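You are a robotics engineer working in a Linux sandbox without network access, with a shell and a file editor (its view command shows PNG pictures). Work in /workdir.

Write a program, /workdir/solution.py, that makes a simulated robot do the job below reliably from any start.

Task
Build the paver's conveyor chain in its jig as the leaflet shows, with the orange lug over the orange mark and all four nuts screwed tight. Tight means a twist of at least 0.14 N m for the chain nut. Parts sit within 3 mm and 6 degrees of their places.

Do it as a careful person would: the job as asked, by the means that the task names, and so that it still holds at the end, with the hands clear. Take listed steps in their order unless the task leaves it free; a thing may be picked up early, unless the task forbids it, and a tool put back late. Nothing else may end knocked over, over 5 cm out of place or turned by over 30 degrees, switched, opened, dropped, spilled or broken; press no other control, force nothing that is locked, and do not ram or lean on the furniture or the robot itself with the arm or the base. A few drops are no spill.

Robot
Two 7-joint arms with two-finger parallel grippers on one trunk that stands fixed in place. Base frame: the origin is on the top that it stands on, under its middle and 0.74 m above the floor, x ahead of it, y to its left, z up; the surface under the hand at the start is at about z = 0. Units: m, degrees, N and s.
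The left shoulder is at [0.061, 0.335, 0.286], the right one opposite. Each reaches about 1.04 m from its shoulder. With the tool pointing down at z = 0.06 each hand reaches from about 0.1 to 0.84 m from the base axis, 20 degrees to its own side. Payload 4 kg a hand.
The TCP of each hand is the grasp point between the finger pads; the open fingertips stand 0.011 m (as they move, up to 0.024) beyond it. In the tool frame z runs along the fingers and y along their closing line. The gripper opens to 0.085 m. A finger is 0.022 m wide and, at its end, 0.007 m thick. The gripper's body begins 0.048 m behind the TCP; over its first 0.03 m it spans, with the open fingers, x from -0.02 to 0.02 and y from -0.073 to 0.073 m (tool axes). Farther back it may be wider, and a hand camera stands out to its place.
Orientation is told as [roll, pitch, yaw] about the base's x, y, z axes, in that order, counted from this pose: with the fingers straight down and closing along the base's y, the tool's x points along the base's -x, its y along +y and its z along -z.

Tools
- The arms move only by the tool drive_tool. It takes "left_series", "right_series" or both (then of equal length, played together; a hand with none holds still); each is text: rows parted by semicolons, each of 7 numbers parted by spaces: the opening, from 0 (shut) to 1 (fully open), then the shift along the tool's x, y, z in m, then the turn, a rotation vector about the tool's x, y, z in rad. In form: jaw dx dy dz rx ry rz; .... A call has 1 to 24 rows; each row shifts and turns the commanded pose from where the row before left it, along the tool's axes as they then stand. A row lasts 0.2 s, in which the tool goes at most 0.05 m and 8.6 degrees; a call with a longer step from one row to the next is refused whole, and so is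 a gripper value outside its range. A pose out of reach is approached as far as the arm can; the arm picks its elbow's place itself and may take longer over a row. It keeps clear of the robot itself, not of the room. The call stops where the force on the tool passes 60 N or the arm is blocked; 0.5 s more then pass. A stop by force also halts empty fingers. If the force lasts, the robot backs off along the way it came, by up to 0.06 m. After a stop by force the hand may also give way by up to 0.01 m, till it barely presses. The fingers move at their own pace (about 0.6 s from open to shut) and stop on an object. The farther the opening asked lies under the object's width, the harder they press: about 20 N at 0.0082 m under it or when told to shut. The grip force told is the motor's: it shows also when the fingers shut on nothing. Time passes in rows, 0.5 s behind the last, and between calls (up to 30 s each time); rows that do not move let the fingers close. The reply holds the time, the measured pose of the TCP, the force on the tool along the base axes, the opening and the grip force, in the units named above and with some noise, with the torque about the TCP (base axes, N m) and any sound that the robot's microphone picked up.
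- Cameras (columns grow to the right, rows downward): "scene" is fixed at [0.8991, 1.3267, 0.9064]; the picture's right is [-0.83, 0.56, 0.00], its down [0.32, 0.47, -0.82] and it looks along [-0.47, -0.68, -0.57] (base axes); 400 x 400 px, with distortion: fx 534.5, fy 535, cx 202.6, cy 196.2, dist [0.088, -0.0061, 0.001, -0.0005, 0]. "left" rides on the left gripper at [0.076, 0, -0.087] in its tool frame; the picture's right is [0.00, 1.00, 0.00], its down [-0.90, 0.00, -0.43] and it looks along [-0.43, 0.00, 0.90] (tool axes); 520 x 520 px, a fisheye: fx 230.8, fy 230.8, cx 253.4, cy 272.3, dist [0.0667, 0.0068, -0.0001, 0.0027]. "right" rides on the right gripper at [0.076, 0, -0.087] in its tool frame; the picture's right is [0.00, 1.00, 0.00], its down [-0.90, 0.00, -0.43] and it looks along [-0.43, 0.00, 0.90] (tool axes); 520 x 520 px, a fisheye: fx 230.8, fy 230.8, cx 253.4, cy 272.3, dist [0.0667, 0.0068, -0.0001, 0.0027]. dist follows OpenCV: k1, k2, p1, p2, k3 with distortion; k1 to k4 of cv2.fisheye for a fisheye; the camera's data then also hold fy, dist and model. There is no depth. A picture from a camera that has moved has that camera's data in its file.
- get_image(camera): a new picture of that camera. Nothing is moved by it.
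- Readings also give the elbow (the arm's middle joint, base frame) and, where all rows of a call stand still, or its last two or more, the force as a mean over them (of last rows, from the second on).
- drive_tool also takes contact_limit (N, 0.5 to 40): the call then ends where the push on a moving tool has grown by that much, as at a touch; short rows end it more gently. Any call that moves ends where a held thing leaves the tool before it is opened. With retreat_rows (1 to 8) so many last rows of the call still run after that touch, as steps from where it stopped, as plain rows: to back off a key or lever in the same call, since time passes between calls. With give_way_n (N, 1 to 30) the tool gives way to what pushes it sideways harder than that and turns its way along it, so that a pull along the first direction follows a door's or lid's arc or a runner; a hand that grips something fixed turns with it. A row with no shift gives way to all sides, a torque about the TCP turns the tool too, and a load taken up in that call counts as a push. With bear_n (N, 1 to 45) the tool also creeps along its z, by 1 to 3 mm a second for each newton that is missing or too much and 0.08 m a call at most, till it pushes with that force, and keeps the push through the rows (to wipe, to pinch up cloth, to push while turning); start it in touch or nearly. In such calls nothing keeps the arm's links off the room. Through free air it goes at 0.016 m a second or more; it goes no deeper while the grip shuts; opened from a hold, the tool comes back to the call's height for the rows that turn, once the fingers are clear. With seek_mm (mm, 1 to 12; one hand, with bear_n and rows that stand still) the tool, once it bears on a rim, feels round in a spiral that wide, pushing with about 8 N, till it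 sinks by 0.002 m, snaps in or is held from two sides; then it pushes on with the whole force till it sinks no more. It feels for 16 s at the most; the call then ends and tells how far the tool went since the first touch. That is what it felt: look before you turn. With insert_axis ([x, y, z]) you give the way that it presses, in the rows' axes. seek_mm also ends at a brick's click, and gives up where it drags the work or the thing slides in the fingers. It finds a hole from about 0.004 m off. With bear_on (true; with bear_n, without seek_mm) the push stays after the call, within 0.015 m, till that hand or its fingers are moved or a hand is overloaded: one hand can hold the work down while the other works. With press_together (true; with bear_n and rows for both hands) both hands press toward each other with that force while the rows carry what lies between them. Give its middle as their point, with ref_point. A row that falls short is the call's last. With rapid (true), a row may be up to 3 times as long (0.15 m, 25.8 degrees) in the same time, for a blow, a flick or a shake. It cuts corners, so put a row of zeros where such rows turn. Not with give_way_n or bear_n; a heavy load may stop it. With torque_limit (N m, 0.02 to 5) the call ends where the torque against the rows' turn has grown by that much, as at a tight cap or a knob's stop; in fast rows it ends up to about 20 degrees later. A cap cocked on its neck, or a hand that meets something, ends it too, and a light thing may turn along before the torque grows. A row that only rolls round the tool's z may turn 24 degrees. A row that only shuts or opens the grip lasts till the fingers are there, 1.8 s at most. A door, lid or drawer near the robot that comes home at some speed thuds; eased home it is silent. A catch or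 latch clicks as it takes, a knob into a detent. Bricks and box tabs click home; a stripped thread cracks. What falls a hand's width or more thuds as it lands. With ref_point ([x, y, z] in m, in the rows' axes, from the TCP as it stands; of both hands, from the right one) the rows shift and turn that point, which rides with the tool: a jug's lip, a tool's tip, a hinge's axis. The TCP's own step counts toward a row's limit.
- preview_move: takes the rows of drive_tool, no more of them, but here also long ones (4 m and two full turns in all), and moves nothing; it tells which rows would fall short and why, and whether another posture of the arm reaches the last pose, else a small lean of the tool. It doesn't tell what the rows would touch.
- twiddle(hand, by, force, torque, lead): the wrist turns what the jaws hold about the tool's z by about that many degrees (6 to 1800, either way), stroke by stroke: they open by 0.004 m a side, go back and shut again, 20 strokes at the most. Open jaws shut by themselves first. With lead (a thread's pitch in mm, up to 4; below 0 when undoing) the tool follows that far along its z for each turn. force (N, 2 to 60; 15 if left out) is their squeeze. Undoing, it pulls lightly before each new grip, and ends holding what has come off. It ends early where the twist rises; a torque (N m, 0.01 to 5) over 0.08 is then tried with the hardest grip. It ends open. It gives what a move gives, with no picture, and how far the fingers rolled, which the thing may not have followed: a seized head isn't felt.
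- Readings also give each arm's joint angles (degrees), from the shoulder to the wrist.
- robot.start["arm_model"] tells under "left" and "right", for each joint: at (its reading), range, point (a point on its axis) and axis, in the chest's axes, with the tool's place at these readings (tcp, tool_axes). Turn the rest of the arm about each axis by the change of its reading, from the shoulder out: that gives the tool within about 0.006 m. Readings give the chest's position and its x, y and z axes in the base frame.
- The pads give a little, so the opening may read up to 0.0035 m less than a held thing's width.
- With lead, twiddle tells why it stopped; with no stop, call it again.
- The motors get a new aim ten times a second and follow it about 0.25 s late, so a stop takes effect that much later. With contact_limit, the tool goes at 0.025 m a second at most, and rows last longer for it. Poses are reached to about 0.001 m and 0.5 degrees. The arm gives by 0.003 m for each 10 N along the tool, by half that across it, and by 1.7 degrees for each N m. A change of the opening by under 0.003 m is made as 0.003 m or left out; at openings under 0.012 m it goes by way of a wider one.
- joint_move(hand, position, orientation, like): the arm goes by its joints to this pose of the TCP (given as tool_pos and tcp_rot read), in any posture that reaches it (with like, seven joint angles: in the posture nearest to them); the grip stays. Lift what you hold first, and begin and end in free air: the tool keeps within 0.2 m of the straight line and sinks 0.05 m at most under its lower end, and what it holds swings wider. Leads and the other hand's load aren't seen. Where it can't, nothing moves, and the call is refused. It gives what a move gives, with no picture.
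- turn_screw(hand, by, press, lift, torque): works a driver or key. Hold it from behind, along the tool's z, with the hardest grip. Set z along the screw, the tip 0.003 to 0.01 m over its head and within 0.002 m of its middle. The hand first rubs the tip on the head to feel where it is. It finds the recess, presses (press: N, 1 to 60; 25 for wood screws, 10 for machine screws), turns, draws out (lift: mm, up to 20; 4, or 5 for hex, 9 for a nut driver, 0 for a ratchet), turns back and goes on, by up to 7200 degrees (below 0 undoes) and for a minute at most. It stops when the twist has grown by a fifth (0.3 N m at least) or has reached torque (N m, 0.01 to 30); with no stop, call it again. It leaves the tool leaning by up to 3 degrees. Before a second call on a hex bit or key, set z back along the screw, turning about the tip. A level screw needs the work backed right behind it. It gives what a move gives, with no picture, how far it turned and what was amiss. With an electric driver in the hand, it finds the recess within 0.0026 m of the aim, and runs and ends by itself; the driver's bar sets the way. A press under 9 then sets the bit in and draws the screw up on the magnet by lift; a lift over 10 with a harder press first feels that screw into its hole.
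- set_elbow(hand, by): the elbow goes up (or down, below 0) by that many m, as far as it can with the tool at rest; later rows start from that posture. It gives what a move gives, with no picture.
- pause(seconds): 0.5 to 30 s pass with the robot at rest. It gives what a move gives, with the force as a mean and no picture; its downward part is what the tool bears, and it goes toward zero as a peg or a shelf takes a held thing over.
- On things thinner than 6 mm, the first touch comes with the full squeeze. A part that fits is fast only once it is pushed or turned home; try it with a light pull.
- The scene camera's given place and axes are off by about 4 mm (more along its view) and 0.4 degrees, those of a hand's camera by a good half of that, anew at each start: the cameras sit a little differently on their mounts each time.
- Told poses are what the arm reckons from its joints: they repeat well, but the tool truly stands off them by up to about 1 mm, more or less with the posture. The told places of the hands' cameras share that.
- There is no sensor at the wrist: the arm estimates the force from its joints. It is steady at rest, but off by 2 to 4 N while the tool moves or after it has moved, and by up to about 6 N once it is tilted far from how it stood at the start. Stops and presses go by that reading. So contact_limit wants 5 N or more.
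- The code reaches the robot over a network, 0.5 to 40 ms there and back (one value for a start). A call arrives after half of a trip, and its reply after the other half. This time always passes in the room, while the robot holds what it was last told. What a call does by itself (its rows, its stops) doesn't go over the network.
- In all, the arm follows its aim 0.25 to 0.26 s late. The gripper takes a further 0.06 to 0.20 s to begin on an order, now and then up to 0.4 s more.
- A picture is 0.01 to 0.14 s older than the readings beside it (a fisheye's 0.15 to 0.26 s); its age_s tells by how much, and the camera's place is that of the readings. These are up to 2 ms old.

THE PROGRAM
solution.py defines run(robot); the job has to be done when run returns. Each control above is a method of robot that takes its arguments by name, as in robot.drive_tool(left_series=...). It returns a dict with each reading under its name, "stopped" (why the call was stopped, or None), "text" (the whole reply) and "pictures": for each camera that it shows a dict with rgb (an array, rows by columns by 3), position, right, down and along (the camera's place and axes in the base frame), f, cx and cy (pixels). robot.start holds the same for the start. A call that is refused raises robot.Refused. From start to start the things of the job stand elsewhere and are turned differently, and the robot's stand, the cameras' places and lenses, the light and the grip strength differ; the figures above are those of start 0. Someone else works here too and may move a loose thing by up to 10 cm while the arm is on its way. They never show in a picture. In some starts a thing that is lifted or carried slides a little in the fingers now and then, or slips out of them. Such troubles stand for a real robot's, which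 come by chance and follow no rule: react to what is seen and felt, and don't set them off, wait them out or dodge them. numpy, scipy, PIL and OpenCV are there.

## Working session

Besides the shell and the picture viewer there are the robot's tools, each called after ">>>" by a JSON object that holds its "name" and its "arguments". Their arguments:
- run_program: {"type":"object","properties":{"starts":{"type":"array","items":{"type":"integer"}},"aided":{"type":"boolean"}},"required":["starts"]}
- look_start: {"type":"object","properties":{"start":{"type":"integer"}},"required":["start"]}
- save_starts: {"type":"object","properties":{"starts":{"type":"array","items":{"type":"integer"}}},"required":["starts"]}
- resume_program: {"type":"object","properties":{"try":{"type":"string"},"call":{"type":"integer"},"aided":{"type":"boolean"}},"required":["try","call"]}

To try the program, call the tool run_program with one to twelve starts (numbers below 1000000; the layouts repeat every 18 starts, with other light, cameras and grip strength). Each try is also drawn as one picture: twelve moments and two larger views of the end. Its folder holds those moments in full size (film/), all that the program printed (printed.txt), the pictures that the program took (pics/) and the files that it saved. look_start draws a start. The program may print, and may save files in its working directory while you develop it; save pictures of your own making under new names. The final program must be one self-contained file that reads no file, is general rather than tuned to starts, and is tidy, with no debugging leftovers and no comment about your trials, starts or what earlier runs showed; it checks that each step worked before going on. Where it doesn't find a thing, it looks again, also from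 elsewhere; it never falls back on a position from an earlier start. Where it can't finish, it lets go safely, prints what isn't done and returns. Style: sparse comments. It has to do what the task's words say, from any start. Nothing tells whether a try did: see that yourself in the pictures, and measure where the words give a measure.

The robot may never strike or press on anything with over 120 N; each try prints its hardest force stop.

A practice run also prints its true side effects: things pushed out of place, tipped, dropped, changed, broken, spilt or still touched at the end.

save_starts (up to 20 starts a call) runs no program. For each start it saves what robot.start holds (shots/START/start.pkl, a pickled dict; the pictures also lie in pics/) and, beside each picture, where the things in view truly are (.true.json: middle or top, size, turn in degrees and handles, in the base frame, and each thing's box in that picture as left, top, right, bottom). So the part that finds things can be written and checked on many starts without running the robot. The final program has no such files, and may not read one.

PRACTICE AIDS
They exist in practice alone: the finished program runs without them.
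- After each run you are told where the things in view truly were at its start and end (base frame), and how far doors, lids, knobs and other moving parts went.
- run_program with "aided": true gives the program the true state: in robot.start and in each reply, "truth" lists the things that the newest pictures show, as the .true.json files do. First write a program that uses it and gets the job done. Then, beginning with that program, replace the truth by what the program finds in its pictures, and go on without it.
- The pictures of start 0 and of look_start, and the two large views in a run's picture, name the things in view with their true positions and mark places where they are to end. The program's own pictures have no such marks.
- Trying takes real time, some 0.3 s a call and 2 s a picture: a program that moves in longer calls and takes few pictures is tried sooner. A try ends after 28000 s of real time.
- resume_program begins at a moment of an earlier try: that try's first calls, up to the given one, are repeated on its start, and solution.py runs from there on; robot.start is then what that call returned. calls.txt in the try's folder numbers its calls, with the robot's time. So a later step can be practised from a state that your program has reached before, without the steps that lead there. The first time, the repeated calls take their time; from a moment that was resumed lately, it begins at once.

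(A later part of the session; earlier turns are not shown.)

```bash
cd /workdir && cat src/25_find.py src/27_stray.py
```

```text
# ---------------------------------------------------------------- finding things

ON_BENCH = (0.004, 0.004, 0, 0, 0, 0.1)


class Chart:
    """A grid over the bench on which pictures are laid flat; rows run along y, columns along x."""

    def __init__(self, low, high, cell):
        self.low, self.cell = np.array(low[:2], float), cell
        self.blocks = np.ceil((np.array(high[:2]) - self.low) / cell / 8).astype(int)

    def place(self, column, row):
        return self.low + self.cell * np.stack([column, row], -1)

    def enlarged(self, coarse):
        return cv2.resize(coarse.astype(np.float32), None, fx=8, fy=8)

    def lay(self, view, image, z):
        """The image as it falls on the plane at height z, and how well each place is seen."""
        flat = self.place(*np.meshgrid(*[np.arange(count) * 8 + 3.5 for count in self.blocks]))
        points = np.dstack([flat, np.full(flat.shape[:2], z)])
        pixels = self.enlarged(view.project(points))
        quality = self.enlarged(view.quality(points)) * View.pick(view.open, pixels, cv2.INTER_NEAREST)
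        return View.pick(image, pixels), quality

    def blend(self, views, z, measure):
        total, weight = 0, 1e-6
        for view in views:
            values, quality = measure(view, z)
            total, weight = total + values * quality[..., None], weight + quality[..., None]
        return total / weight

    def tint(self, views, z, test):
        """The share of the views in which each place passes a colour test."""
        def passes(view, z):
            rgb, quality = self.lay(view, view.rgb, z)
            return test(rgb)[..., None], np.sign(quality)
        return self.blend(views, z, passes)[..., 0].astype(np.float32)

    def grain(self, views, z):
        """Edge directions as (cos, sin) of twice their angle, shorter where the edge is faint."""
        def directions(view, z):
            tones, quality = self.lay(view, view.tones, z)
            gx, gy = (cv2.Sobel(tones, -1, dx, 1 - dx, scale=1.25e-4 / self.cell) for dx in (1, 0))
            xx, yy, xy = (gx * gx).sum(-1), (gy * gy).sum(-1), (gx * gy).sum(-1)
            power = xx + yy + (0.025 + 0.015 * tones[..., 0]) ** 2
            return np.dstack([xx - yy, 2 * xy]) / power[..., None], quality
        return self.blend(views, z, directions)

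    def outline_score(self, grain, points, normals):
        half = int(np.abs(points).max() / self.cell) + 3
        kernel = np.zeros((2 * half + 1, 2 * half + 1, 2), np.float32)
        columns, rows = np.round(points / self.cell).astype(int).T + half
        nx, ny = normals.T
        np.add.at(kernel, (rows, columns), np.column_stack([nx * nx - ny * ny, 2 * nx * ny]) / len(points))
        return sum(cv2.filter2D(grain[..., k], -1, kernel[..., k], borderType=cv2.BORDER_CONSTANT)
                   for k in (0, 1))


def blue(rgb):
    return (rgb[..., 2] > 1.45 * rgb[..., 0]) & (rgb[..., 2] > 0.25)


def orange(rgb):
    return (rgb[..., 0] > 1.45 * rgb[..., 1]) & (rgb[..., 0] > 1.8 * rgb[..., 2]) & (rgb[..., 0] > 0.6)


def brass(rgb):
    return (rgb[..., 1] - rgb[..., 2] > 0.1 * rgb.sum(-1)) & ~orange(rgb)


def grey(rgb):
    return rgb[..., 2] > 0.75 * rgb[..., 0]


def white(rgb):
    return (rgb.min(-1) > 1.15) & (rgb.max(-1) < 1.3 * rgb.min(-1))


def find_by_colour(views, zones, least, centre, radius, yaws):
    """The level pose round a centre in which zones (solid, colour test, weight) match best, or None."""
    chart = Chart(centre[:2] - radius - 0.26, centre[:2] + radius + 0.26, 0.004)
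    tints = {test: chart.tint(views, solid.z1, test) for solid, test, _ in zones}
    offsets = np.dstack([*np.meshgrid(*[np.arange(-64, 65) * chart.cell] * 2), np.zeros((129, 129))])
    near = norm(chart.place(*np.meshgrid(*[np.arange(8 * count) for count in chart.blocks])) - centre[:2]) < radius
    found = None
    for yaw in yaws:
        kernels = dict.fromkeys(tints, 0)
        for solid, test, weight in zones:
            inside = solid.distance(level(0, 0, -solid.z1, yaw).local(offsets)) <= 0
            kernels[test] = kernels[test] + weight * inside / inside.sum()
        score = sum(cv2.filter2D(tints[test], -1, kernels[test], borderType=cv2.BORDER_CONSTANT)
                    for test in tints)
        _, top, _, (column, row) = cv2.minMaxLoc(score * near)
        if top > least:
            least, found = top, level(*chart.place(column, row), 0, yaw)
    return found


def find_jig(views):
    zones = [(JIG[0], blue, 2.5), (block(-0.235, 0.235, -0.075, 0.075, 0, BASE_TOP), blue, -2.5),
             (block(0.028, 0.1, 0.027, 0.05, 0, BASE_TOP), orange, 0.3)]
    return find_by_colour(views, zones, 0.35, np.array([0.35, 0]), 0.55, range(0, 360, 3))


def find_leaflet(views, jig):
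    """The stand of the leaflet that leans behind the jig, or None."""
    zones = [(block(-0.21, 0.21, -0.03, 0, 0, 0), white, 2), (block(-0.24, 0.24, -0.03, 0.03, 0, 0), white, -2.3),
             (block(-0.21, 0.21, -0.12, 0, 0, 0), white, 0.5)]
    foot = find_by_colour(views, zones, 0.3, jig((0, -0.18, 0)), 0.14, jig.yaw + np.arange(-20, 21, 2))
    if foot is None:
        return None
    page = Body([PAGE], foot @ Pose(R=about("x", -60)))
    pose, support = fit(views, page, (0.02, 0.02, 0, 0, 0, 0.05), windows=(10, 8, 5, 3, 2, 2))
    return Body(LEAFLET, pose @ Pose(R=about("x", 90))) if support > 0.4 else None


@functools.cache
def rim_balls(kind):
    """Points round a shape's edges."""
    return np.array([(x, y, z, 0.0) for solid in SHAPES[kind] for x, y in rims(solid, 0.006)[0]
                     for z in (solid.z0, solid.z1)])


def middle(kind):
    return (rim_balls(kind).min(0) + rim_balls(kind).max(0))[:3] / 2


def alike(kind, pose, any_yaw=False):
    """The poses in which a part would look the same; turned over only if it isn't upright."""
    step = 15 if any_yaw or kind == "roller" else SYMMETRY[kind]
    poses = [pose @ level(0, 0, 0, yaw) for yaw in range(0, 360, step)]
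    if "link" not in kind and pose.tilt > 30:
        poses += [pose @ Pose(2 * middle(kind) * UP, about("y", 180)) for pose in poses]
    return poses


class Part(Body):
    def __init__(self, kind, pose, score=0.0):
        super().__init__(SHAPES[kind], pose)
        self.kind, self.score, self.staged = kind, score, False

    def play(self):
        """How far the part may lie off its seat, as shifts and turns."""
        return np.array([0.002, 0.002, 0, 0, 0, {"roller": 0, "nut": 0.2}.get(self.kind, 0.03)])

    def spins(self):
        """Turns from which to begin fitting, for a part that gives its turn away poorly."""
        return (0, 20, 40) if self.kind == "nut" and self.pose.tilt < 15 else (0,)

    def footprint(self):
        """Balls through the part's middle that reach down to the bench."""
        along = (0,) if self.kind in ("roller", "nut") else (-0.04, -0.02, 0, 0.02, 0.04)
        spots = self.pose([(x, 0, 0) for x in along])[:, :2]
        return np.array([(x, y, z, 0.014 if self.kind == "roller" else 0.009) for x, y in spots for z in (0.003, 0.016)])


@functools.cache
def features(kind):
    """A shape's edges from straight above, in groups of height, points and normals."""
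    groups = {}
    for solid in SHAPES[kind]:
        flat, outward = rims(solid, 0.001)
        beside = np.column_stack([flat + 3e-4 * outward, np.full(len(flat), solid.z1 - 3e-4)])
        seen = unhidden(beside, 10 * UP, [Body(SHAPES[kind])])
        in_bore = Solid(solid.corners, solid.radius, -1, 1).distance(beside) < 0
        for bore in (False, True):
            rows = np.hstack([flat - solid.bevel / 2 * outward, outward])[seen & (in_bore == bore)]
            if len(rows) and not (bore and kind == "bushed link" and solid.z0 == 0):
                groups.setdefault((solid.z1, bore), []).append(rows)
    return [(z, *np.hsplit(np.vstack(rows), 2)) for (z, _), rows in groups.items()]


LIKENESS = {"lug bar": 0.45, "bushed link": 0.3, "pin link": 0.28, "inner bar": 0.45, "outer bar": 0.28,
            "roller": 0.36, "nut": 0.42}


class Search:
    """Looks for parts that stand level in a piece of the bench."""

    def __init__(self, views, low, high):
        self.views, self.chart = views, Chart(low, high, 0.00125)
        self.grain = functools.cache(lambda z: cv2.GaussianBlur(self.chart.grain(views, z), (3, 3), 0.6))
        self.seeds = functools.cache(self.seeds)

    def seeds(self, kind, z):
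        """Places where the outline of this kind may stand at height z."""
        top, points, normals = features(kind)[0]
        best, best_yaw = -1, 0
        for yaw in range(0, SYMMETRY[kind], 20 if kind == "nut" else 6):
            R = about("z", yaw)[:2, :2]
            score = self.chart.outline_score(self.grain(round(z + top, 4)), points @ R.T, normals @ R.T)
            best_yaw, best = np.where(score > best, yaw, best_yaw), np.maximum(score, best)
        peaks = np.argwhere((best > 0.25) & (best == cv2.dilate(best, np.ones((11, 11)))))
        return [level(*self.chart.place(column, row), z, best_yaw[row, column])
                for row, column in sorted(peaks, key=lambda at: -best[tuple(at)])[:40]]

    def likeness(self, kind, pose):
        scores = []
        for top, points, normals in features(kind):
            cells = (points @ pose.R[:2, :2].T + pose.p[:2] - self.chart.low) / self.chart.cell
            nx, ny = pose.R[:2, :2] @ normals.T
            cos, sin = View.pick(self.grain(round(pose.p[2] + top, 4)), cells).T
            scores.append(np.mean(cos * (nx * nx - ny * ny) + sin * 2 * nx * ny))
        return 0.5 * (np.mean(scores) + np.min(scores))

    def candidates(self, kind, z):
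        found = []
        for seed in self.seeds(kind if kind in ("roller", "nut") else "outer bar", z):
            poses = [seed, seed @ level(0, 0, 0, 180)]
            for size in (1, 0.5):
                steps = size * np.diag([0.0015, 0.0015, 0, 0, 0, 0.04])[[0, 1, 5]]
                for step in steps:
                    pose = max(poses, key=lambda pose: self.likeness(kind, pose))
                    poses = [pose, pose.nudged(step), pose.nudged(-step)]
            found.append(max((Part(kind, pose, self.likeness(kind, pose)) for pose in poses),
                             key=lambda part: part.score))
        return found

    def parts(self, wanted, known):
        """Up to so many parts of each wanted kind that do not overlap the known bodies."""
        found = []
        for kind in LIKENESS:
            heights = (RACK_TOP, 0) if "bar" in kind else (0,)
            options = [part for z in heights if wanted.get(kind) for part in self.candidates(kind, z)]
            for part in sorted(options, key=lambda part: -part.score):
                enough = sum(other.kind == kind for other in found) >= wanted[kind]
                if enough or part.score < LIKENESS[kind]:
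                    break
                if clearance(part.footprint(), known + found) > -0.002 and coloured(self.views, part):
                    found.append(part)
        return found


def coloured(views, part):
    """Whether the part shows its kind's colour in one of the nearest views."""
    solid = part.solids[0]
    flat = [(x, y) for x in (-0.012, 0, 0.012) for y in (-0.012, 0, 0.012)]
    if part.kind in ("roller", "nut"):
        flat = arc((0, 0), solid.bores[0][2] + 0.002, 0, 2 * np.pi, 0.004)[0]
    points = part.pose([(x, y, 0.75 * solid.z1) for x, y in flat])
    views = [view for view in views if view.shows(points).mean() > 0.5]
    views = sorted(views, key=lambda view: -view.quality(part.pose.p))[:3]
    test = {"lug bar": orange, "nut": brass}.get(part.kind, grey)
    return any(test(view.colours(points[view.shows(points)]).mean(0)) for view in views)


# ---------------------------------------------------------------- finding a fallen part

RESTS = {"pin link": (0, 101.5), "bushed link": (0, 104, 104, 180), "roller": (0, 90), "nut": (0, 90)}
SIGHTS = np.array([about("z", 137.508 * k) @ about("y", np.degrees(np.arccos(1 - (k + 0.5) / 80))) @ UP
                   for k in range(160)])
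BINS = 8


def settled(kind, pose):
    """The attitude of rest on the bench or the rack that is close to this pose, or None."""
    if kind == "roller":
        pose = pose @ level(0, 0, 0, np.degrees(np.arctan2(-pose.R[2, 0], pose.R[2, 1])))
    for variant, roll in itertools.product(alike(kind, pose), RESTS.get(kind, [0])):
        R = about("z", variant.yaw) @ about("x", roll)
        rest = Pose(variant(middle(kind)) - R @ middle(kind), R)
        height = lowest(carried(rest, rim_balls(kind)))
        for support in (0, RACK_TOP):
            if norm(turn_vector(R.T @ variant.R)) < 0.35 and abs(height - support) < 0.004:
                return rest.shifted((support - height) * UP)
    return None


@functools.cache
def templates(kind):
    """For each direction of sight, edge points (about the shape's middle) with their directions."""
    body, found = Body(SHAPES[kind]), []
    for eye in middle(kind) + 0.25 * SIGHTS:
        edges, outside = all_contours(body, eye, 0.002)
        edges = np.hstack([edges[:, 0] - middle(kind), edges[:, 1]])[unhidden(outside, eye, [body])]
        found.append(edges[np.linspace(0, len(edges) - 1, 48).astype(int)])
    return np.array(found)


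def direction_bins(normals):
    return np.round(np.arctan2(normals[..., 1], normals[..., 0]) * BINS / np.pi).astype(int) % BINS


def unprinted(view, leaflet):
    """The open part of the picture without the leaflet's page."""
    mask = view.open.copy()
    if leaflet is not None:
        corners = np.array([(-0.22, 0, 0), (0.22, 0, 0), (0.22, 0, 0.3), (-0.22, 0, 0.3)])
        outline = np.linspace(corners, np.roll(corners, -1, 0), 20, axis=1).reshape(-1, 3)
        cv2.fillPoly(mask, [view.project(leaflet.pose(outline)).astype(np.int32)], 0)
    return mask > 0


def strange_edges(view, mask, known):
    """For each direction, the distance (px) to an edge that is neither grain nor part of a known body."""
    tones = cv2.GaussianBlur(view.tones, (3, 3), 0.6)
    hue = tones[..., 1:] / (tones[..., :1] + 0.1)
    foreign = (norm(hue - np.median(hue[mask], 0)) > 0.12) | (abs(tones[..., 0] - 1.1) > 0.65)
    gain = 200 / (0.5 + tones[..., :1] / 2)
    gx, gy = ((cv2.Sobel(tones, -1, dx, 1 - dx) * gain).astype(np.int16) for dx in (1, 0))
    edges = (cv2.Canny(gx, gy, 50, 100, L2gradient=True) > 0) & mask & grown(foreign)
    gx, gy = gx.astype(float), gy.astype(float)
    angle = np.arctan2(2 * (gx * gy).sum(-1), (gx * gx - gy * gy).sum(-1)) / 2 * BINS / np.pi
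    facing = [abs(wrap(angle - k, BINS)) for k in range(BINS)]
    explained = np.zeros((BINS, *edges.shape), bool)
    for body in known:
        points, along, _ = visible_edges(view, body, [other for other in known if other is not body]).transpose(1, 0, 2)
        pixels, normals = across(view, points, along)
        explained[(direction_bins(normals), *np.round(pixels).astype(int).T[::-1])] = True
    for k in range(BINS):
        edges &= ~(grown(explained[k]) & (facing[k] < 1.5))
    return np.array([cv2.distanceTransform(np.uint8(~edges | (off > 1)), cv2.DIST_L2, 3) for off in facing])


def grown(mask):
    return cv2.dilate(np.uint8(mask), np.ones((5, 5), np.uint8)) > 0


class StraySearch:
    """Looks for a part in any attitude by climbing from random guesses to the unexplained edges."""

    def __init__(self, views, jig, parts, leaflet):
        self.views, self.known, self.hiding = views, [Body(JIG, jig), *parts], [Body(DECK, jig), *parts]
        self.masks = [unprinted(view, leaflet) for view in views]
        self.distances = [strange_edges(view, mask, self.known) for view, mask in zip(views, self.masks)]
        self.chance = np.random.default_rng(0)

    def scores(self, kind, poses, tolerance):
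        """How well the edges match for each of a stack of poses of the part's middle."""
        total, count = 0, 0.7
        for view, mask, distance in zip(self.views, self.masks, self.distances):
            sight = ((view.camera.p - poses.p)[:, None] @ poses.R)[:, 0]
            edges = templates(kind)[(sight @ SIGHTS.T).argmax(1)][:, ::2 if tolerance > 4 else 1]
            points, along = (half @ poses.R.transpose(0, 2, 1) for half in np.split(edges, 2, -1))
            pixels, normals = across(view, points + poses.p[:, None], along)
            column, row = np.moveaxis(np.round(pixels).astype(int).clip(0, view.size - 1), -1, 0)
            match = np.maximum(1 - (distance[direction_bins(normals), row, column] / tolerance) ** 2, 0)
            total, count = total + (mask[row, column] * match).mean(1), count + mask[row, column].mean(1)
        return total / count

    def guesses(self, kind, centre, radius, count, tumbled):
        """Poses of the part's middle, mostly where all views show edges of many directions."""
        spots = self.chance.uniform((-radius, -radius, 0.005), (radius, radius, 0.03 + 0.05 * tumbled), (300, 300, 3))
        spots[..., :2] += centre[:2]
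        variety = [View.pick(np.where(mask, np.exp(-distance / 12).mean(0), np.float32(0.2)), view.project(spots))
                   for view, mask, distance in zip(self.views, self.masks, self.distances)]
        weight = np.prod(np.maximum(variety, 0.02), 0, float).ravel() ** (4 / len(variety))
        spots = self.chance.choice(spots.reshape(-1, 3), count, p=weight / weight.sum())
        if tumbled:
            return Pose(spots, Rotation.random(count, self.chance).as_matrix())
        angles = self.chance.choice(RESTS.get(kind, [0]), count), self.chance.uniform(0, 360, count)
        R = Rotation.from_euler("xz", np.transpose(angles), degrees=True).as_matrix()
        depth = (R[:, 2] @ (rim_balls(kind)[:, :3] - middle(kind)).T).min(1)
        spots[:, 2] = self.chance.choice((0, 0, RACK_TOP), count) - depth
        return Pose(spots, R)

    def climb(self, kind, poses):
        size = np.ptp(rim_balls(kind)[:, 0]) / 3 + 0.005
        for keep, tolerance in ((800, 8), (500, 7), (300, 6), (200, 5), (120, 4), (80, 3), (50, 3), (30, 2.5)):
            best = np.argsort(-self.scores(kind, poses, tolerance))[:keep]
            poses = Pose(poses.p[best], poses.R[best])
            for _ in range(3):
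                steps = self.chance.normal(0, 4e-4 * tolerance, (12, keep, 6)) * np.linspace(0, 1, 12)[:, None, None]
                turns = Rotation.from_rotvec(steps[..., 3:].reshape(-1, 3) / size).as_matrix()
                p, R = poses.p + steps[..., :3], turns.reshape(12, keep, 3, 3) @ poses.R
                scores = self.scores(kind, Pose(p.reshape(-1, 3), R.reshape(-1, 3, 3)), tolerance)
                best = scores.reshape(12, keep).argmax(0), np.arange(keep)
                poses = Pose(p[best], R[best])
        return [Pose(p, R) @ Pose(-middle(kind)) for p, R in zip(poses.p, poses.R)]

    def verified(self, kind, pose):
        """The part as fitted from this pose; its score is 0 if it could not lie there."""
        pose, support = fit(self.views, Part(kind, pose), (0.005, 0.005, 0.005, 0.1, 0.1, 0.1), self.hiding)
        rest = settled(kind, pose)
        if rest is not None:
            rest, resting = fit(self.views, Part(kind, rest), ON_BENCH, self.hiding)
            if resting > support - 0.15:
                pose, support = rest, max(support, resting)
        part, rim = Part(kind, max(alike(kind, pose), key=lambda pose: pose.R[2, 2])), carried(pose, rim_balls(kind))
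        seen = sum(len(visible_edges(view, part, self.hiding)) > 24 for view in self.views)
        borne = -0.004 < min(lowest(rim), clearance(rim, self.known)) < 0.004 + RACK_TOP
        if seen > 1 and borne and coloured(self.views, part):
            part.score = support + 0.5 * self.scores(kind, stack([pose @ Pose(middle(kind))]), 2.5)[0]
        return part

    def find(self, kind, centre, radius, hints):
        found = [self.verified(kind, pose) for pose in hints]
        for tumbled, count in ((False, 20000), (True, 60000)):
            poses = self.climb(kind, self.guesses(kind, centre, radius, count, tumbled))
            found += [self.verified(kind, pose) for pose in poses[:8]]
            best = max(found, key=lambda part: part.score)
            if best.score > 0.95:
                break
        return best if best.score > 0.7 else None
```

```bash
cd /workdir && cat src/30_arm.py src/40_plan.py
```

```text
# ---------------------------------------------------------------- the robot

FULL_OPENING = 0.085
WRIST_TO_TCP = 0.3095
UPPER_ARM, FOREARM = 0.4208, 0.3144
CLEAR_HEIGHT = 0.09
ABOVE_PARTS = Body([block(-1.5, 1.5, -1.5, 1.5, -1, CLEAR_HEIGHT - 0.02)])
HAND_BALLS = [
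    (0, 0, -0.088, 0.038), (0, 0, -0.13, 0.04), (0, 0, -0.18, 0.04), (0, 0, -0.24, 0.042),
    (0, 0, -0.31, 0.05), (0.082, 0, -0.102, 0.022), (0.05, 0, -0.125, 0.018),
    (0.065, 0.02, -0.17, 0.028), (0.065, -0.02, -0.17, 0.028), (-0.055, 0, -0.115, 0.026)]
TRUNK = [
    rod((0, 0, 0), (0, 0, 0.09), 0.045), Body([block(-0.12, 0.08, -0.026, 0.026, 0.08, 0.11)]),
    rod((0, 0, 0.1), (-0.09, 0, 0.8), 0.022), rod((-0.11, 0, 0.83), (0.0, 0, 0.83), 0.055),
    rod((0.06, 0.33, 0), (0.06, 0.33, 0.33), 0.05), rod((0.06, -0.33, 0), (0.06, -0.33, 0.33), 0.05)]


def fingertip(opening):
    """How far the fingertips stand beyond the TCP."""
    return np.sqrt(0.057 ** 2 - (opening / 2 - 0.005) ** 2) - 0.0325


@functools.cache
def hand_balls(opening):
    tip, half = fingertip(opening), opening / 2
    finger = [(x, half + 0.0035, tip - 0.0035, 0.0035) for x in (-0.008, 0, 0.008)]
    finger += [(x, half + 0.005, tip - depth, 0.005) for x in (-0.006, 0.006) for depth in (0.012, 0.022)]
    finger += [(0, half + 0.01, tip - 0.036, 0.011), (0, half + 0.016, tip - 0.058, 0.017),
               (0, 0.04 + 0.16 * opening, -0.075, 0.02)]
    return np.array(finger + [(x, -y, z, r) for x, y, z, r in finger] + HAND_BALLS)


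class Linkage:
    """How an arm stands, elbow up, for a pose of the tool or a stack of them."""

    def __init__(self, start, name):
        model = start["arm_model"][name]
        points = Pose(start["chest position"], np.array(start["chest axes"]).T)(model["point"])
        self.shoulder = np.append(points[0, :2], points[1, 2])
        self.sense = np.sign(model["axis"][0][2])

    def distance(self, points):
        return norm((points - self.shoulder)[..., :2])

    def joints(self, pose):
        wrist = pose.p - WRIST_TO_TCP * pose.R[..., 2]
        span = norm(wrist - self.shoulder)[..., None]
        along = (wrist - self.shoulder) / span
        upward = UP - along * along[..., 2:]
        foot = (span ** 2 + UPPER_ARM ** 2 - FOREARM ** 2) / (2 * span)
        rise = np.sqrt(np.maximum(UPPER_ARM ** 2 - foot ** 2, 0)) / norm(upward)[..., None]
        return self.shoulder + foot * along + rise * upward, wrist

    def spare(self, pose):
        """About how far the wrist is from where a joint reaches its limit."""
        elbow, wrist = self.joints(pose)
        span, out = norm(wrist - self.shoulder), self.distance(wrist)
        bend = ((wrist - elbow) * pose.R[..., 2]).sum(-1) / FOREARM
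        return np.min([span - 0.25, 0.725 - span, out - 0.15, 0.3 * (bend + 0.39)], axis=0)

    def balls(self, pose):
        elbow, wrist = self.joints(pose)
        upper = [self.shoulder + t * (elbow - self.shoulder) for t in (0.5, 0.75, 1)]
        return sized(np.stack(upper + [elbow + t * (wrist - elbow) for t in (0.2, 0.4, 0.6, 0.8)], -2), 0.048)

    def polar(self, pose):
        """Wrist distance and heading, TCP height, and the tool's yaw and lean from that heading."""
        _, y, z = np.moveaxis(pose.R, -1, 0)
        out = (pose.p - WRIST_TO_TCP * z - self.shoulder)[..., :2]
        outward = out / norm(out)[..., None]
        leftward = outward[..., ::-1] * (-1, 1)
        heading = np.degrees(np.arctan2(out[..., 1], out[..., 0]))
        closing = y + y[..., 2:] / np.maximum(1 - z[..., 2:], 1e-9) * (z - UP)
        yaw = np.degrees(np.arctan2(-closing[..., 0], closing[..., 1])) - heading
        lean = z[..., :2] / np.sinc(np.arccos(np.clip(-z[..., 2:], -1, 1)) / np.pi)
        return np.stack([norm(out), heading, pose.p[..., 2], yaw % 360,
                         (lean * leftward).sum(-1), -(lean * outward).sum(-1)], -1)

    def from_polar(self, distance, heading, z, yaw, side=0.0, inward=0.0):
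        facing = about("z", heading)
        R = facing @ turn((side, inward, 0)) @ pointing_down(yaw)
        p = self.shoulder + distance * facing[:, 0] + WRIST_TO_TCP * R[:, 2]
        return Pose((p[0], p[1], z), R)


def subdivide(pose_at, start):
    """Poses along pose_at(0..1) that lie no more than a row apart."""
    count = 1
    while True:
        poses = [start] + [pose_at(k / count) for k in range(1, count + 1)]
        worst = max(max(norm(b.p - a.p) / 0.047, norm((a.R - b.R).ravel()) / 0.202)
                    for a, b in zip(poses, poses[1:]))
        if worst <= 1:
            return poses[1:]
        count = max(count + 1, int(count * worst))


def straight(start, goal):
    spin = turn_vector(start.R.T @ goal.R)
    return subdivide(lambda t: Pose(start.p + t * (goal.p - start.p), start.R @ turn(t * spin)), start)


def detours(start, goal):
    """Ways between two polar poses as lists of keys, the shorter ones first."""
    def length(keys):
        return norm(np.diff(keys, axis=0) * (1, 0.008, 1, 0.006, 0.3, 0.3)).sum()

    chance = np.random.default_rng(0)
    ways = [[start, goal]]
    for _ in range(1000):
        a, b = start.copy(), goal.copy()
        for key in (a, b):
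            key[2] = max(key[2], chance.uniform(0, 0.4))
        vias = [a + t * (b - a) for t in np.sort(chance.uniform(-0.3, 1.3, chance.integers(3)).clip(0, 1))]
        for via in vias:
            free = [chance.triangular(0.26, 0.26, 0.62), via[1] + chance.normal(0, 15), chance.uniform(0.12, 0.5),
                    chance.uniform(40, 320), 0, 0]
            via[:] = np.where(chance.random(6) < 0.55, free, via)
        ways.append([start, a, *vias, b, goal])
    return sorted({round(length(keys), 3): keys for keys in ways[::-1]}.values(), key=length)


class Hand:
    def __init__(self, robot, name):
        self.robot, self.name = robot, name
        self.linkage = Linkage(robot.start, name)
        self.opening = FULL_OPENING
        self.mount_error = np.zeros(6)
        self.load = np.zeros((0, 4))
        self.shunned = []
        self.read(robot.start, lost=True)

    def read(self, reply, lost=False):
        """Takes the readings; the commanded pose is estimated afresh when it is lost."""
        def value(key):
            return np.array(reply[f"{self.name}_{key}"], float)
        R = Rotation.from_euler("xyz", value("tcp_rot"), degrees=True).as_matrix() @ TOOL_DOWN
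        self.pose = Pose(value("tool_pos"), R)
        self.width, self.elbow, self.roll = float(value("grip_width")), value("elbow"), value("joint angles")[6]
        if lost:
            self.aim, self.agreed = self.pose, 1

    def rows(self, poses):
        rows = []
        for a, b in zip([self.aim] + poses, poses):
            step = [self.opening / FULL_OPENING, *a.local(b.p), *turn_vector(a.R.T @ b.R)]
            rows.append(" ".join(f"{value:.6f}" for value in step))
        return {f"{self.name}_series": "; ".join(rows)}

    def drive(self, poses, **options):
        """Runs through the poses; returns why it was stopped, if it was."""
        for first in range(0, len(poses), 24):
            batch = poses[first:first + 24]
            reply = self.robot.drive_tool(**self.rows(batch), **options)
            self.read(reply)
            miss = self.pose.p - batch[-1].p
            twist = turn_vector(batch[-1].R.T @ self.pose.R)
            if reply["stopped"] or norm(miss) > 0.006 or norm(twist) > 0.04:
                self.read(reply, lost=True)
                return reply["stopped"] or "it fell short"
            self.aim = batch[-1]
        self.agreed = min(self.agreed + 1, 12)
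        self.aim = Pose(self.aim.p + miss / self.agreed, self.aim.R @ turn(twist / self.agreed))
        return None

    def lower(self, goal, rims=(), limit=12):
        """Goes over the goal and down to it by feel, slowly at the end and at the rims' heights above it."""
        top = max(self.aim.p[2] - goal.p[2], 1e-4)
        poses = straight(self.aim, goal.shifted(top * UP))
        if len(poses) > 1 or norm(poses[0].p - self.aim.p) > 0.01:
            why, poses = self.drive(poses), []
            if why:
                return why
        while top > 0:
            ahead = max([rim for rim in rims if rim - 0.004 < top] + [0])
            top = max(top - np.clip(top - ahead - 0.003, 0.0017, 0.04), 0)
            poses.append(goal.shifted(top * UP))
        return self.drive(poses, contact_limit=limit)

    def hover(self, pose):
        """The pose straight above in which the hand and its load clear the tops of the parts."""
        return pose.shifted(max(CLEAR_HEIGHT - lowest(self.shape(pose)), 0) * UP)

    def rise(self, **options):
        goal = self.hover(self.aim)
        if goal.p[2] < self.aim.p[2] + 0.012:
            return None
        loosened = self.aim.shifted(0.01 * UP)
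        return self.drive([loosened] + straight(loosened, goal), **options)

    def jaws(self, opening):
        self.opening = min(opening, FULL_OPENING)
        self.read(self.robot.drive_tool(**self.rows([self.aim])))

    def twiddle(self, sense, torque):
        """Turns a nut down (sense 1) or up (-1); returns how many turns it made and why it stopped."""
        reply = self.robot.twiddle(hand=self.name, by=1800 * sense, torque=torque, lead=1000 * LEAD * sense)
        self.read(reply, lost=True)
        self.opening = self.width
        return abs(reply["fingers rolled"]) / 360, reply["stopped"]

    def shape(self, pose):
        return carried(pose, np.vstack([hand_balls(self.opening), self.load]))

    def bodies(self):
        wrist = self.linkage.joints(self.pose)[1]
        return [rod(self.linkage.shoulder, self.elbow, 0.055), rod(self.elbow, wrist, 0.05),
                rod(wrist - 0.05 * self.pose.R[:, 2], self.pose((0, 0, 0.02)), 0.075)]

    def routes(self, goal, room, robot):
        """Ways round the shoulder to the goal that keep clear of the room and the rest of the robot."""
        def margins(poses):
            return np.concatenate([gaps(self.shape(poses), room + robot), gaps(self.linkage.balls(poses), room),
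                                   self.linkage.spare(poses)[:, None] + 0.012], -1).min(0)

        start = self.linkage.polar(self.aim)
        by_joint = 180 + self.linkage.sense * self.roll
        start[3] = by_joint + wrap(start[3] - by_joint)
        need = np.minimum(margins(stack([self.aim, goal])) - 0.002, 0.012)
        for keys in detours(start, self.linkage.polar(goal)):
            if (margins(stack([self.linkage.from_polar(*key) for key in keys])) <= need).any():
                continue
            route = [self.aim]
            for one, two in zip(keys, keys[1:]):
                if norm(two - one) > 1e-6:
                    route += subdivide(lambda t: self.linkage.from_polar(*(one + t * (two - one))), route[-1])
            if (margins(stack(route)) > need).all():
                yield route[1:] or [goal]

    def travel(self, goal, room, robot, then=()):
        """Goes to the goal if there is a way there, and on from there through the further poses."""
        room = [*room, ABOVE_PARTS]
        body = np.vstack([self.shape(goal), self.linkage.balls(goal)])
        if self.linkage.spare(goal) < -0.005 or clearance(body, room) < 0:
            return False
        for route in itertools.islice(self.routes(goal, room, robot), 25):
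            every = -(-len(route) // (24 - len(then)))
            verdict = self.robot.preview_move(**self.rows([*route[::-every][::-1], *then]))["text"]
            if "no clear posture" in verdict:
                break
            if "fall short" not in verdict:
                why = self.drive(route)
                if why:
                    raise Trouble(f"the {self.name} arm was stopped on its way: {why}")
                if self.linkage.joints(self.pose)[0][2] - self.elbow[2] > 0.012:
                    self.read(self.robot.set_elbow(hand=self.name, by=0.3))
                return True
        return False


# ---------------------------------------------------------------- planning grasps

class Pinch(NamedTuple):
    """Where the pads close on a part: over a point, between two heights. Yaw 0 closes along its y."""
    point: tuple
    yaws: tuple
    width: float
    low: float
    high: float

    @property
    def opening(self):
        return min(self.width + 0.014, FULL_OPENING)

    @functools.cache
    def tools(self, pitches, backs=(0,)):
        """Poses of the tool in the part's frame, drawn back by so much, in which the pads still bear."""
        tip, tools = fingertip(self.width), []
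        pad = np.array([(x, 0, tip - depth) for x in np.linspace(-0.011, 0.011, 12)
                        for depth in np.arange(0, 0.035, 0.001)])
        line = [(*self.point, z) for z in np.arange(self.low, self.high, 0.0003)]
        for yaw, pitch, back in itertools.product(self.yaws, pitches, backs):
            R = pointing_down(yaw, pitch)
            points = pad @ R.T
            z = self.low - points[:, 2].min()
            centre = points[points[:, 2] + z < self.high, :2].mean(0)
            tool = Pose((*(self.point - centre), z), R) @ Pose(-back * UP)
            across_pad, _, along_pad = tool.local(line).T
            if not back or ((abs(across_pad) < 0.01) & (along_pad < tip - 0.002)).sum() > 12:
                tools.append((tool, 50 * back))
        return tools


ANY_YAW = tuple(range(0, 360, 30))
BY_EDGES = [Pinch((x, 0), (0,), 0.036, 0.0015, PLATE) for x in (0, -0.026)]
# The first pinch of each kind is the one that is firm enough for fitting.
PINCHES = {
    "pin link": [Pinch((0, 0), (90,), 0.076, 0.028, 0.064), Pinch(HOLES[0], ANY_YAW, 0.012, 0.03, 0.064)],
    "bushed link": [BY_EDGES[0], Pinch(HOLES[0], ANY_YAW, 0.02, 0.012, 0.038)],
    "roller": [Pinch((0, 0), (0,), 0.032, 0.005, 0.025)],
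    "inner bar": BY_EDGES,
    "outer bar": BY_EDGES,
    "lug bar": [Pinch((0, 0.011), (0, 180), 0.058, 0.0015, PLATE),
                *[Pinch((x, 0), (0, 180), 0.036, 0.0015, PLATE) for x in (-0.036, 0.036)]],
    "nut": [Pinch((0, 0), (0,), 0.019, 0.002, 0.011), Pinch((0, 0), (90,), 0.0219, 0.002, 0.011)],
}
FINGERTIPS = Pinch((0, 0), (), 0, 0, 0)
STAGING_COST = 3
DRAG = 0.04


class Plan(NamedTuple):
    cost: float
    hand: Hand
    part: Part
    pinch: Pinch
    tool: Pose
    source: Pose
    target: Pose = None


def headroom(shape):
    """How much lower a hand of this shape may go over the bench."""
    return np.minimum(lowest(shape) - 0.0012, lowest(shape[..., -len(HAND_BALLS):, :]) - 0.008)


def station_costs(hand, poses, pinch, bodies):
    """How awkward it is to come straight down to each tool pose; infinite where it can't be done."""
    tools, linkage = stack(poses), hand.linkage
    _, _, _, yaw, side, inward = linkage.polar(tools).T
    roll, lean = abs(yaw - 180) + abs(np.degrees(side)), np.degrees(np.hypot(side, inward))
    spare = np.minimum(linkage.spare(tools), linkage.spare(tools.shifted(CLEAR_HEIGHT * UP)))
    able = (spare > 0) & (roll < 166) & (lean < 66) & (headroom(carried(tools, hand_balls(pinch.width))) > 0)
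    costs = lean / 80 + (lean / 60) ** 4 + roll / 600 + np.maximum(roll - 140, 0) / 50
    costs += np.maximum(0.025 - spare, 0) * 30
    for pose in hand.shunned:
        same = norm((tools.R - pose.R).reshape(-1, 9)) < 0.45
        costs += (norm(tools.p - pose.p) < 0.04) * (0.5 + 3 * same)
    if able.any():
        tools = Pose(tools.p[able], tools.R[able])
        shape = carried(tools, hand_balls(pinch.opening))
        swept = [shape + (0, 0, z, 0) for z in (0.002, 0.012, 0.027, 0.05, 0.08)]
        room = gaps(np.concatenate([*swept, linkage.balls(tools)], 1), bodies, enough=0.015)
        costs[able] += np.where(room.min(1) < 0.0025, np.inf, ((1 - room / 0.015) ** 2).sum(1))
    return np.where(able, costs, np.inf)


def takings(hand, part, pinch, tools, bodies):
    """For each pose of the tool on the part that can be reached, the best way to take it so."""
    sources = alike(part.kind, part.pose)
    costs = station_costs(hand, [source @ tool for tool, _ in tools for source in sources], pinch, bodies)
    return [Plan(cost + row.min(), hand, part, pinch, tool, sources[row.argmin()])
            for (tool, cost), row in zip(tools, costs.reshape(len(tools), -1)) if row.min() < np.inf]


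def with_target(plan, targets, costs, bodies):
    costs = costs + station_costs(plan.hand, [target @ plan.tool for target in targets], plan.pinch, bodies)
    return plan._replace(cost=plan.cost + costs.min(), target=targets[costs.argmin()])


def with_landing(plan, landings, bodies):
    """Ends the plan on a free spot. A part let go a little tilted falls upright; else it stays lying."""
    upright = swing(plan.tool.R[:, 2], -UP)
    lean, targets, costs = np.degrees(norm(upright)), [], []
    shape = carried(plan.tool, hand_balls(plan.pinch.width))
    for tilt in sorted({min(tilt, lean) for tilt in (0, 12, 24, 180)}):
        tilted = Pose(R=turn(upright * tilt / max(lean, 1)))
        foot = lowest(carried(tilted, rim_balls(plan.part.kind)))
        fall = max(foot - headroom(carried(tilted, shape)) + 0.0002, 0)
        cost = 250 * fall + (5 if tilt > 24 else tilt / 30 + (0 < tilt and lean < 35))
        targets += [pose @ tilted.shifted((fall - foot) * UP) for pose, _ in landings]
        costs += [cost + later + norm(pose.p - plan.source.p) for pose, later in landings]
    return with_target(plan, targets, np.array(costs), bodies)


def cheapest(plans):
    return min((plan for plan in plans if plan.cost < np.inf), key=lambda plan: plan.cost, default=None)


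def fitting_plan(hand, part, seat, bodies):
    """The best way to bring the part straight to its seat; a far-stretched arm is less exact."""
    if part.pose.tilt > 15:
        return None
    pinch, others = PINCHES[part.kind][0], [body for body in bodies if body is not part]
    tools = pinch.tools((0,) if part.kind == "nut" else tuple(range(-30, 31, 10)))
    stretch = 25 * max(hand.linkage.distance(seat.p) - 0.55, 0)
    targets = alike(part.kind, seat, any_yaw=part.kind == "nut")
    return cheapest(with_target(plan, targets, stretch, others) for plan in takings(hand, part, pinch, tools, bodies))


def staging_plan(hand, part, landings, bodies):
    """The best way to stand the part on a free spot, from where it can be fitted."""
    plans, best = [], None
    for index, pinch in enumerate(PINCHES[part.kind]):
        tools = pinch.tools(tuple(range(-100, 101, 10)), (0, 0.004, 0.008, 0.012))
        plans += takings(hand, part, pinch, [(tool, cost + (index > 0)) for tool, cost in tools], bodies)
    for plan in sorted(plans, key=lambda plan: plan.cost)[:40]:
        if landings and (best is None or plan.cost + 0.3 < best.cost):
            plan = with_landing(plan, landings, [body for body in bodies if body is not part])
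            best = cheapest([plan, best or plan])
    return best and best._replace(cost=best.cost + STAGING_COST, target=None)


def dragging_plan(hand, part, bodies, loose):
    """The best way to draw the part into the open, with the shut fingertips pressing on its top."""
    others = [body for body in bodies if body is not part]
    shifts = np.array([about("z", part.pose.yaw + 90 + yaw) @ (DRAG, 0, 0) for yaw in ANY_YAW])
    rim = carried(part.pose.shifted(0.001 * UP), rim_balls(part.kind))[:, :3]
    room = gaps(sized(np.stack([rim + share * shifts[:, None] for share in (0.2, 0.5, 1)], 1), 0), others, 0.02)
    firmness = [0.15 if body in loose else 1 for body in others]
    crowding = ((1 - 50 * room + 3 * (room < 0)) * firmness).sum((1, 2))
    plans = []
    for yaw, pitch in itertools.product(ANY_YAW, (-20, 0, 20)):
        R = pointing_down(part.pose.yaw + yaw, pitch)
        within = Pose(part.pose(middle(part.kind)) - fingertip(0) * R[:, 2], R)
        tools = [within.shifted(z * UP) for z in np.arange(0.05, -0.03, -0.001)]
        tool = tools[(clearance(carried(stack(tools), hand_balls(0)), [part]) < 0.004).argmax()]
        costs = station_costs(hand, [tool.shifted(shift) for shift in (0 * UP, *shifts)], FINGERTIPS, others)
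        costs = costs[0] + costs[1:] + crowding
        plans.append(Plan(costs.min(), hand, part, FINGERTIPS, tool, Pose(), Pose(shifts[costs.argmin()])))
    return cheapest(plans)
```

```bash
cd /workdir && cat dev/dbg.py dev/stress.py; cat build.sh resume.sh; cat tmp/util.py; ls; ls runs 2>/dev/null | tail -30
```

```text
# ---- dev only
import pickle as _pk, time as _tm
np.set_printoptions(precision=2,suppress=True,linewidth=200)
_LOG=open('dbg.txt','w');_N=[0];_JOB=[None];_LAST=[{}];_CALLS=[0];_STATES={};_TRUTH=[None];_DROP=_NOSCREW=0
def dbg(*a):
    print(f"{_LAST[0].get('time_s',0):6.1f}",*a,file=_LOG,flush=True)
def _rel(a,b):
    d=a.inverse()@b;return f'{d.p*1e3} {np.degrees(turn_vector(d.R))}'
def _wrap(cls,name,after=None,before=None):
    f=getattr(cls,name)
    def g(self,*a,**k):
        if before:before(self,*a,**k)
        try: r=f(self,*a,**k)
        except Trouble as e:
            if not hasattr(e,'told'): dbg('  TROUBLE in',name,':',e);e.told=1
            raise
        if after:after(self,r,*a,**k)
        return r
    setattr(cls,name,g)
def _init(self,r,robot):_JOB[0]=self
_wrap(Job,'__init__',_init)
_View0=View.__init__
def _vi(self,picture,tool=None,opening=None,mount_error=np.zeros(6)):
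    _View0(self,picture,tool,opening,mount_error);self.args=(picture,tool and (tool.p,tool.R),opening,np.array(mount_error))
View.__init__=_vi
_P=lambda p:(p.p,p.R)
_B=lambda b:([(x.corners,x.radius,x.z0,x.z1,x.bores,x.bevel) for x in b.solids],_P(b.pose))
_val=lambda h,k:np.array(_LAST[0].get(f'{h.name}_{k}',0))
def _look(self,v,hand):
    _N[0]+=1;v.n=_N[0];pic=dict(v.args[0]);pic['rgb']=cv2.imencode('.png',np.asarray(pic['rgb']))[1]
    _pk.dump(dict(pic=pic,tool=v.args[1],opening=v.args[2],mount=v.args[3],hand=hand.name,q=_val(hand,'joint angles'),call=_CALLS[0],jig=self.jig and _P(self.jig),
        leaflet=self.leaflet and _P(self.leaflet.pose),rack=[_B(b) for b in self.rack],
        loose=[(p.kind,*_P(p.pose)) for p in self.loose],mounted=[(p.kind,*_P(p.pose)) for p in self.mounted],truth=_TRUTH[0]),open(f'v{v.n:03d}.pkl','wb'))
    dbg('  look',v.n,hand.name,hand.pose.p*1e3,'w',round(hand.width*1e3,1),'call',_CALLS[0])
_wrap(Workplace,'look',_look)
_fit0=fit;_FITS=[];_QUIET=[0]
def fit(views,body,freedom,*a,**k):
    pose,s=_fit0(views,body,freedom,*a,**k);kind=getattr(body,'kind','jig')
    if not _QUIET[0]:
        _FITS.append((getattr(views[0],'n',0),kind,_P(body.pose),_P(pose),s))
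        dbg('     fit',kind,body.pose.p*1e3,_rel(body.pose,pose),f'{s:.2f}')
    return pose,s
def _quiet(cls,name):
    f=getattr(cls,name)
    def g(*a,**k):
        _QUIET[0]+=1
        try:return f(*a,**k)
        finally:_QUIET[0]-=1
    setattr(cls,name,g)
_quiet(StraySearch,'find')
_bf0=best_fit
def best_fit(views,body,*a,**k):
    _QUIET[0]+=1
    try:pose,s=_bf0(views,body,*a,**k)
    finally:_QUIET[0]-=1
    if not _QUIET[0]:
        _FITS.append((getattr(views[0],'n',0) if views else 0,'B'+body.kind,_P(body.pose),_P(pose),s))
        dbg('     fit best',len(views),body.kind,body.pose.p*1e3,_rel(body.pose,pose),f'{s:.2f}')
    return pose,s
_wrap(Workplace,'inspect',before=lambda s,*a:dbg(' inspect'))
_wrap(Job,'seated',lambda s,r,v,p,*a:r or dbg('  DOUBT',p.kind,len(v)))
_rng=np.random.default_rng();_drive0=Hand.drive
def _dropdrive(s,poses,**o):
    j=_JOB[0]
    if _DROP and not o and len(poses)>2 and j.plan and j.plan.hand is s and j.holding() and _rng.random()<_DROP:
        k=int(_rng.integers(min(len(poses)-2,21)));rows=s.rows(poses[:k+3]);key,=rows;R=rows[key].split('; ')
        R[k:]=[' '.join(['%.4f'%min((s.width+.012)/.085,1)]+r.split()[1:]) for r in R[k:]]
        s.read(s.robot.drive_tool(**{key:'; '.join(R)}),lost=True);s.jaws(0);dbg('  FORCED DROP',j.plan.part.kind,s.pose.p*1e3)
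        return 'dropped'
    return _drive0(s,poses,**o)
Hand.drive=_dropdrive
_tw0=Hand.twiddle;_cf0=Job.confirm
Hand.twiddle=lambda s,*a:(6,'twist') if _NOSCREW else _tw0(s,*a)
Job.confirm=lambda s,h,p,*a:s.loose.append(p) if _NOSCREW and p.kind=='nut' else _cf0(s,h,p,*a)
_wrap(StraySearch,'find',lambda s,r,kind,c,*a:dbg('   stray',kind,c*1e3,[v.n for v in s.views],r and (r.pose.p*1e3,'tilt %.0f'%r.pose.tilt,'score %.2f'%r.score)))
_cal0=calibrate
def calibrate(v,b):
    r=_cal0(v,b);dbg('calib',len(v),r[0]*1e3,r[1].p*1e3,round(r[1].yaw,2),round(r[2],2));return r
def _drive(self,r,poses,**o):
    if o or r or 1<len(poses)<4:
        dbg('    drive',len(poses),'z %.1f'%(poses[-1].p[2]*1e3),'miss',(self.pose.p-poses[-1].p)*1e3,np.degrees(turn_vector(self.pose.R@poses[-1].R.T)),'F',_val(self,'wrist_force'),'w %.1f'%(self.width*1e3),('STOP '+r) if r else '')
_wrap(Hand,'drive',_drive)
_wrap(Hand,'jaws',lambda s,r,o:dbg('    jaws',round(o,3),'w %.1f'%(s.width*1e3),_val(s,'grip_force'),'F',_val(s,'wrist_force')))
_wrap(Hand,'travel',lambda s,r,g,*a:r or dbg('    NO WAY',s.name,g.p,s.linkage.polar(g)))
_wrap(Job,'choose',lambda s,r,*a:dbg(' plan',r.hand.name,r.part.pose.p*1e3,'tilt %.0f'%r.part.pose.tilt,'cost %.1f'%r.cost,'pitch %.0f'%(180-r.tool.tilt),'pinch',(PINCHES[r.part.kind]+[FINGERTIPS]).index(r.pinch),'DRAG %s'%r.target.p if r.pinch is FINGERTIPS else '','STAGING' if r.target is None else ''))
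_wrap(Job,'learn',lambda s,r:dbg(' learnt; missing',s.missing(),'leaflet',s.leaflet is not None))
_wrap(Job,'put_down',lambda s,r:dbg(' PUT DOWN',s.loose[-1].kind,s.loose[-1].pose.p*1e3))
_wrap(Job,'measure_held',lambda s,r,v:dbg('   held',_rel(s.plan.tool.inverse(),s.held)))
def _dump(s,*a):
    i=RECIPE.index(a);dbg('STEP',i,*a,'call',_CALLS[0])
    _STATES[i]=dict(call=_CALLS[0],step=i,jig=_P(s.jig),furniture=[_B(b) for b in s.furniture],rack=[_B(b) for b in s.rack],leaflet=s.leaflet and _P(s.leaflet.pose),
        loose=[(p.kind,*_P(p.pose)) for p in s.loose],
        mounted=[(p.kind,*_P(p.pose)) for p in s.mounted],busy=[h.name for h in s.busy],
        hands={h.name:(h.mount_error,_P(h.aim),h.opening) for h in s.hands},start={k:v for k,v in s.robot.start.items() if k in('arm_model','chest position','chest axes')})
    _pk.dump(_STATES,open('states.pkl','wb'));_pk.dump(_FITS,open('fits.pkl','wb'))
_wrap(Job,'step',before=_dump)
_wrap(Job,'hunt',before=lambda s,k,p,h:dbg(' HUNT',k,p*1e3))
_RESUME=_TEST=None
for _n in('mount','fetch','free_hands','finish','confirm','drag'):_wrap(Job,_n)
_run0=run
def run(robot):
    class R:
        start=dict(robot.start);Refused=robot.Refused
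        def __getattr__(s,n):
            f=getattr(robot,n)
            def g(**k):
                _CALLS[0]+=1
                try:r=f(**k)
                except robot.Refused as e:dbg('    REFUSED',n,e);raise
                if 'left_tool_pos' in r:_LAST[0]=r
                if n=='get_image':_TRUTH[0]=r.get('truth')
                if n!='twiddle' and 'sound' in r.get('text',''):dbg('    SOUND',[l for l in r['text'].split('\n') if 'sound' in l])
                if n=='preview_move' and ('fall short' in r['text'] or 'no clear' in r['text']):dbg('    preview',r['text'][:150].replace('\n',' '))
                if n=='twiddle':
                    h=k['hand'];dbg('   ',n,k,r[h+'_tool_pos'],r[h+'_tcp_rot'],r[h+'_grip_width'],r['stopped'],'|',[l for l in r['text'].split('\n') if not l.startswith(('left_','right_','chest','time_s'))])
                return r
            return g
    if _RESUME:
        S=_pk.loads(_RESUME);R.start.update(S['start']);_CALLS[0]=S['call']
        def learn(s):
            B=lambda l:[Body([Solid(*x) for x in b],Pose(*p)) for b,p in l]
            s.jig=Pose(*S['jig']);s.furniture=B(S['furniture']);s.rack=B(S['rack']);s.leaflet=S['leaflet'] and Body(LEAFLET,Pose(*S['leaflet']))
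            s.loose=[Part(k,Pose(p,R_)) for k,p,R_ in S['loose']];s.mounted=[Part(k,Pose(p,R_)) for k,p,R_ in S['mounted']]
            s.busy=[h for h in s.hands if h.name in S['busy']];s.last_seen=s.jig.p
            for h in s.hands:h.mount_error,a,h.opening=S['hands'][h.name];h.aim=Pose(*a);h.agreed=8
        Job.learn=learn;_step=Job.step
        if _TEST:
            j=Job(R());learn(j)
            return _TEST(j)
        Job.step=lambda s,*a:_step(s,*a) if S['step']<=RECIPE.index(a)<S['until'] else None
    t=_tm.time()
    try:_run0(R())
    finally:dbg('END real',round(_tm.time()-t));_pk.dump(_FITS,open('fits.pkl','wb'))
_DROP=.15;_NOSCREW=1
#!/bin/bash
# usage: build.sh [extra files]  -> solution.py ; also tmp/sol.py for offline tests
cd /workdir; cat src/[0-9]*.py "$@" > solution.py; cat src/[0-9]*.py > tmp/sol.py
#!/bin/bash
# usage: resume.sh run step [until] [extra]
cd /workdir; python - "$@" <<'P'
import sys,pickle
S=pickle.load(open(f'runs/{sys.argv[1]}/states.pkl','rb'))[int(sys.argv[2])];S['until']=int(sys.argv[3]) if len(sys.argv)>3 else 99
open('tmp/resume.py','w').write(f'_RESUME={pickle.dumps(S)!r}\n');print('call',S['call'])
P
./build.sh dev/dbg.py tmp/resume.py $4
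import sys,pickle,time;sys.path.insert(0,'/workdir/tmp')
from sol import *
np.set_printoptions(precision=2,suppress=True,linewidth=160)
def views_of(run,mount=None):
    log=pickle.load(open(f'/workdir/runs/{run}/log.pkl','rb'))
    out=[]
    for l in log:
        v=View(l[4],Pose(l[1],l[2]),l[3],mount[l[0]] if mount else np.zeros(6));v.hand=l[0];v.raw=l[4]['rgb'];out.append(v)
    return out
def draw(view,bodies,k=2,centre=None,hw=None,others=None,mask=False,spacing=.002):
    im=view.raw[...,::-1].copy()
    if mask:
        for m,c in((view.fingers,(0,0,255)),(view.frame,(255,0,0))):
            cv2.drawContours(im,cv2.findContours(m,cv2.RETR_LIST,cv2.CHAIN_APPROX_NONE)[0],-1,c,1)
    if centre is None: c=np.array([260,260.]);hw=260
    else: c=view.project(np.array(centre))
    n=int(2*hw*k)
    im=cv2.warpAffine(im,np.array([[k,0,n/2-c[0]*k],[0,k,n/2-c[1]*k]]),(n,n),flags=cv2.INTER_CUBIC)
    for b in bodies:
        pts=b.pose.local(visible_edges(view,b,[o for o in (others if others is not None else bodies) if o is not b],spacing)[:,0])
        if len(pts)==0:continue
        for p in (view.project(b.pose(pts))-c)*k+n/2: cv2.circle(im,(int(p[0]*8),int(p[1]*8)),6,(0,255,0),-1,cv2.LINE_AA,3)
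    return im
def sheet(ims,cols,path='/workdir/tmp/a.png'):
    ims=list(ims)
    while len(ims)%cols: ims.append(np.zeros_like(ims[0]))
    cv2.imwrite(path,np.vstack([np.hstack(ims[r:r+cols]) for r in range(0,len(ims),cols)]))
def load(run,n):
    d=pickle.load(open(f'/workdir/runs/{run}/v{n:03d}.pkl','rb'));pic=dict(d['pic']);pic['rgb']=cv2.imdecode(pic['rgb'],1)
    v=View(pic,Pose(*d['tool']),d['opening'],d['mount']);v.raw=pic['rgb'];v.d=d;v.n=n;v.hand=d['hand']
    v.jig=d['jig'] and Pose(*d['jig']);v.loose=[Part(k,Pose(p,R)) for k,p,R in d['loose']];v.mounted=[Part(k,Pose(p,R)) for k,p,R in d['mounted']]
    return v
def fits(run,n):
    return [(k,Pose(*a),Pose(*b),s) for m,k,a,b,s in pickle.load(open(f'/workdir/runs/{run}/fits.pkl','rb')) if m==n]
bak
build.sh
dev
pics
resume.sh
runs
shots
solution.py
src
start0
tmp
013_start25
014_start36
014_start37
014_start38
014_start39
014_start40
014_start41
014_start42
014_start43
014_start44
015_start38
016_start45
016_start46
016_start47
016_start48
016_start49
016_start50
017_start51
018_start52
018_start53
018_start54
018_start55
018_start56
018_start57
018_start58
018_start59
018_start60
018_start61
018_start62
018_start63
```

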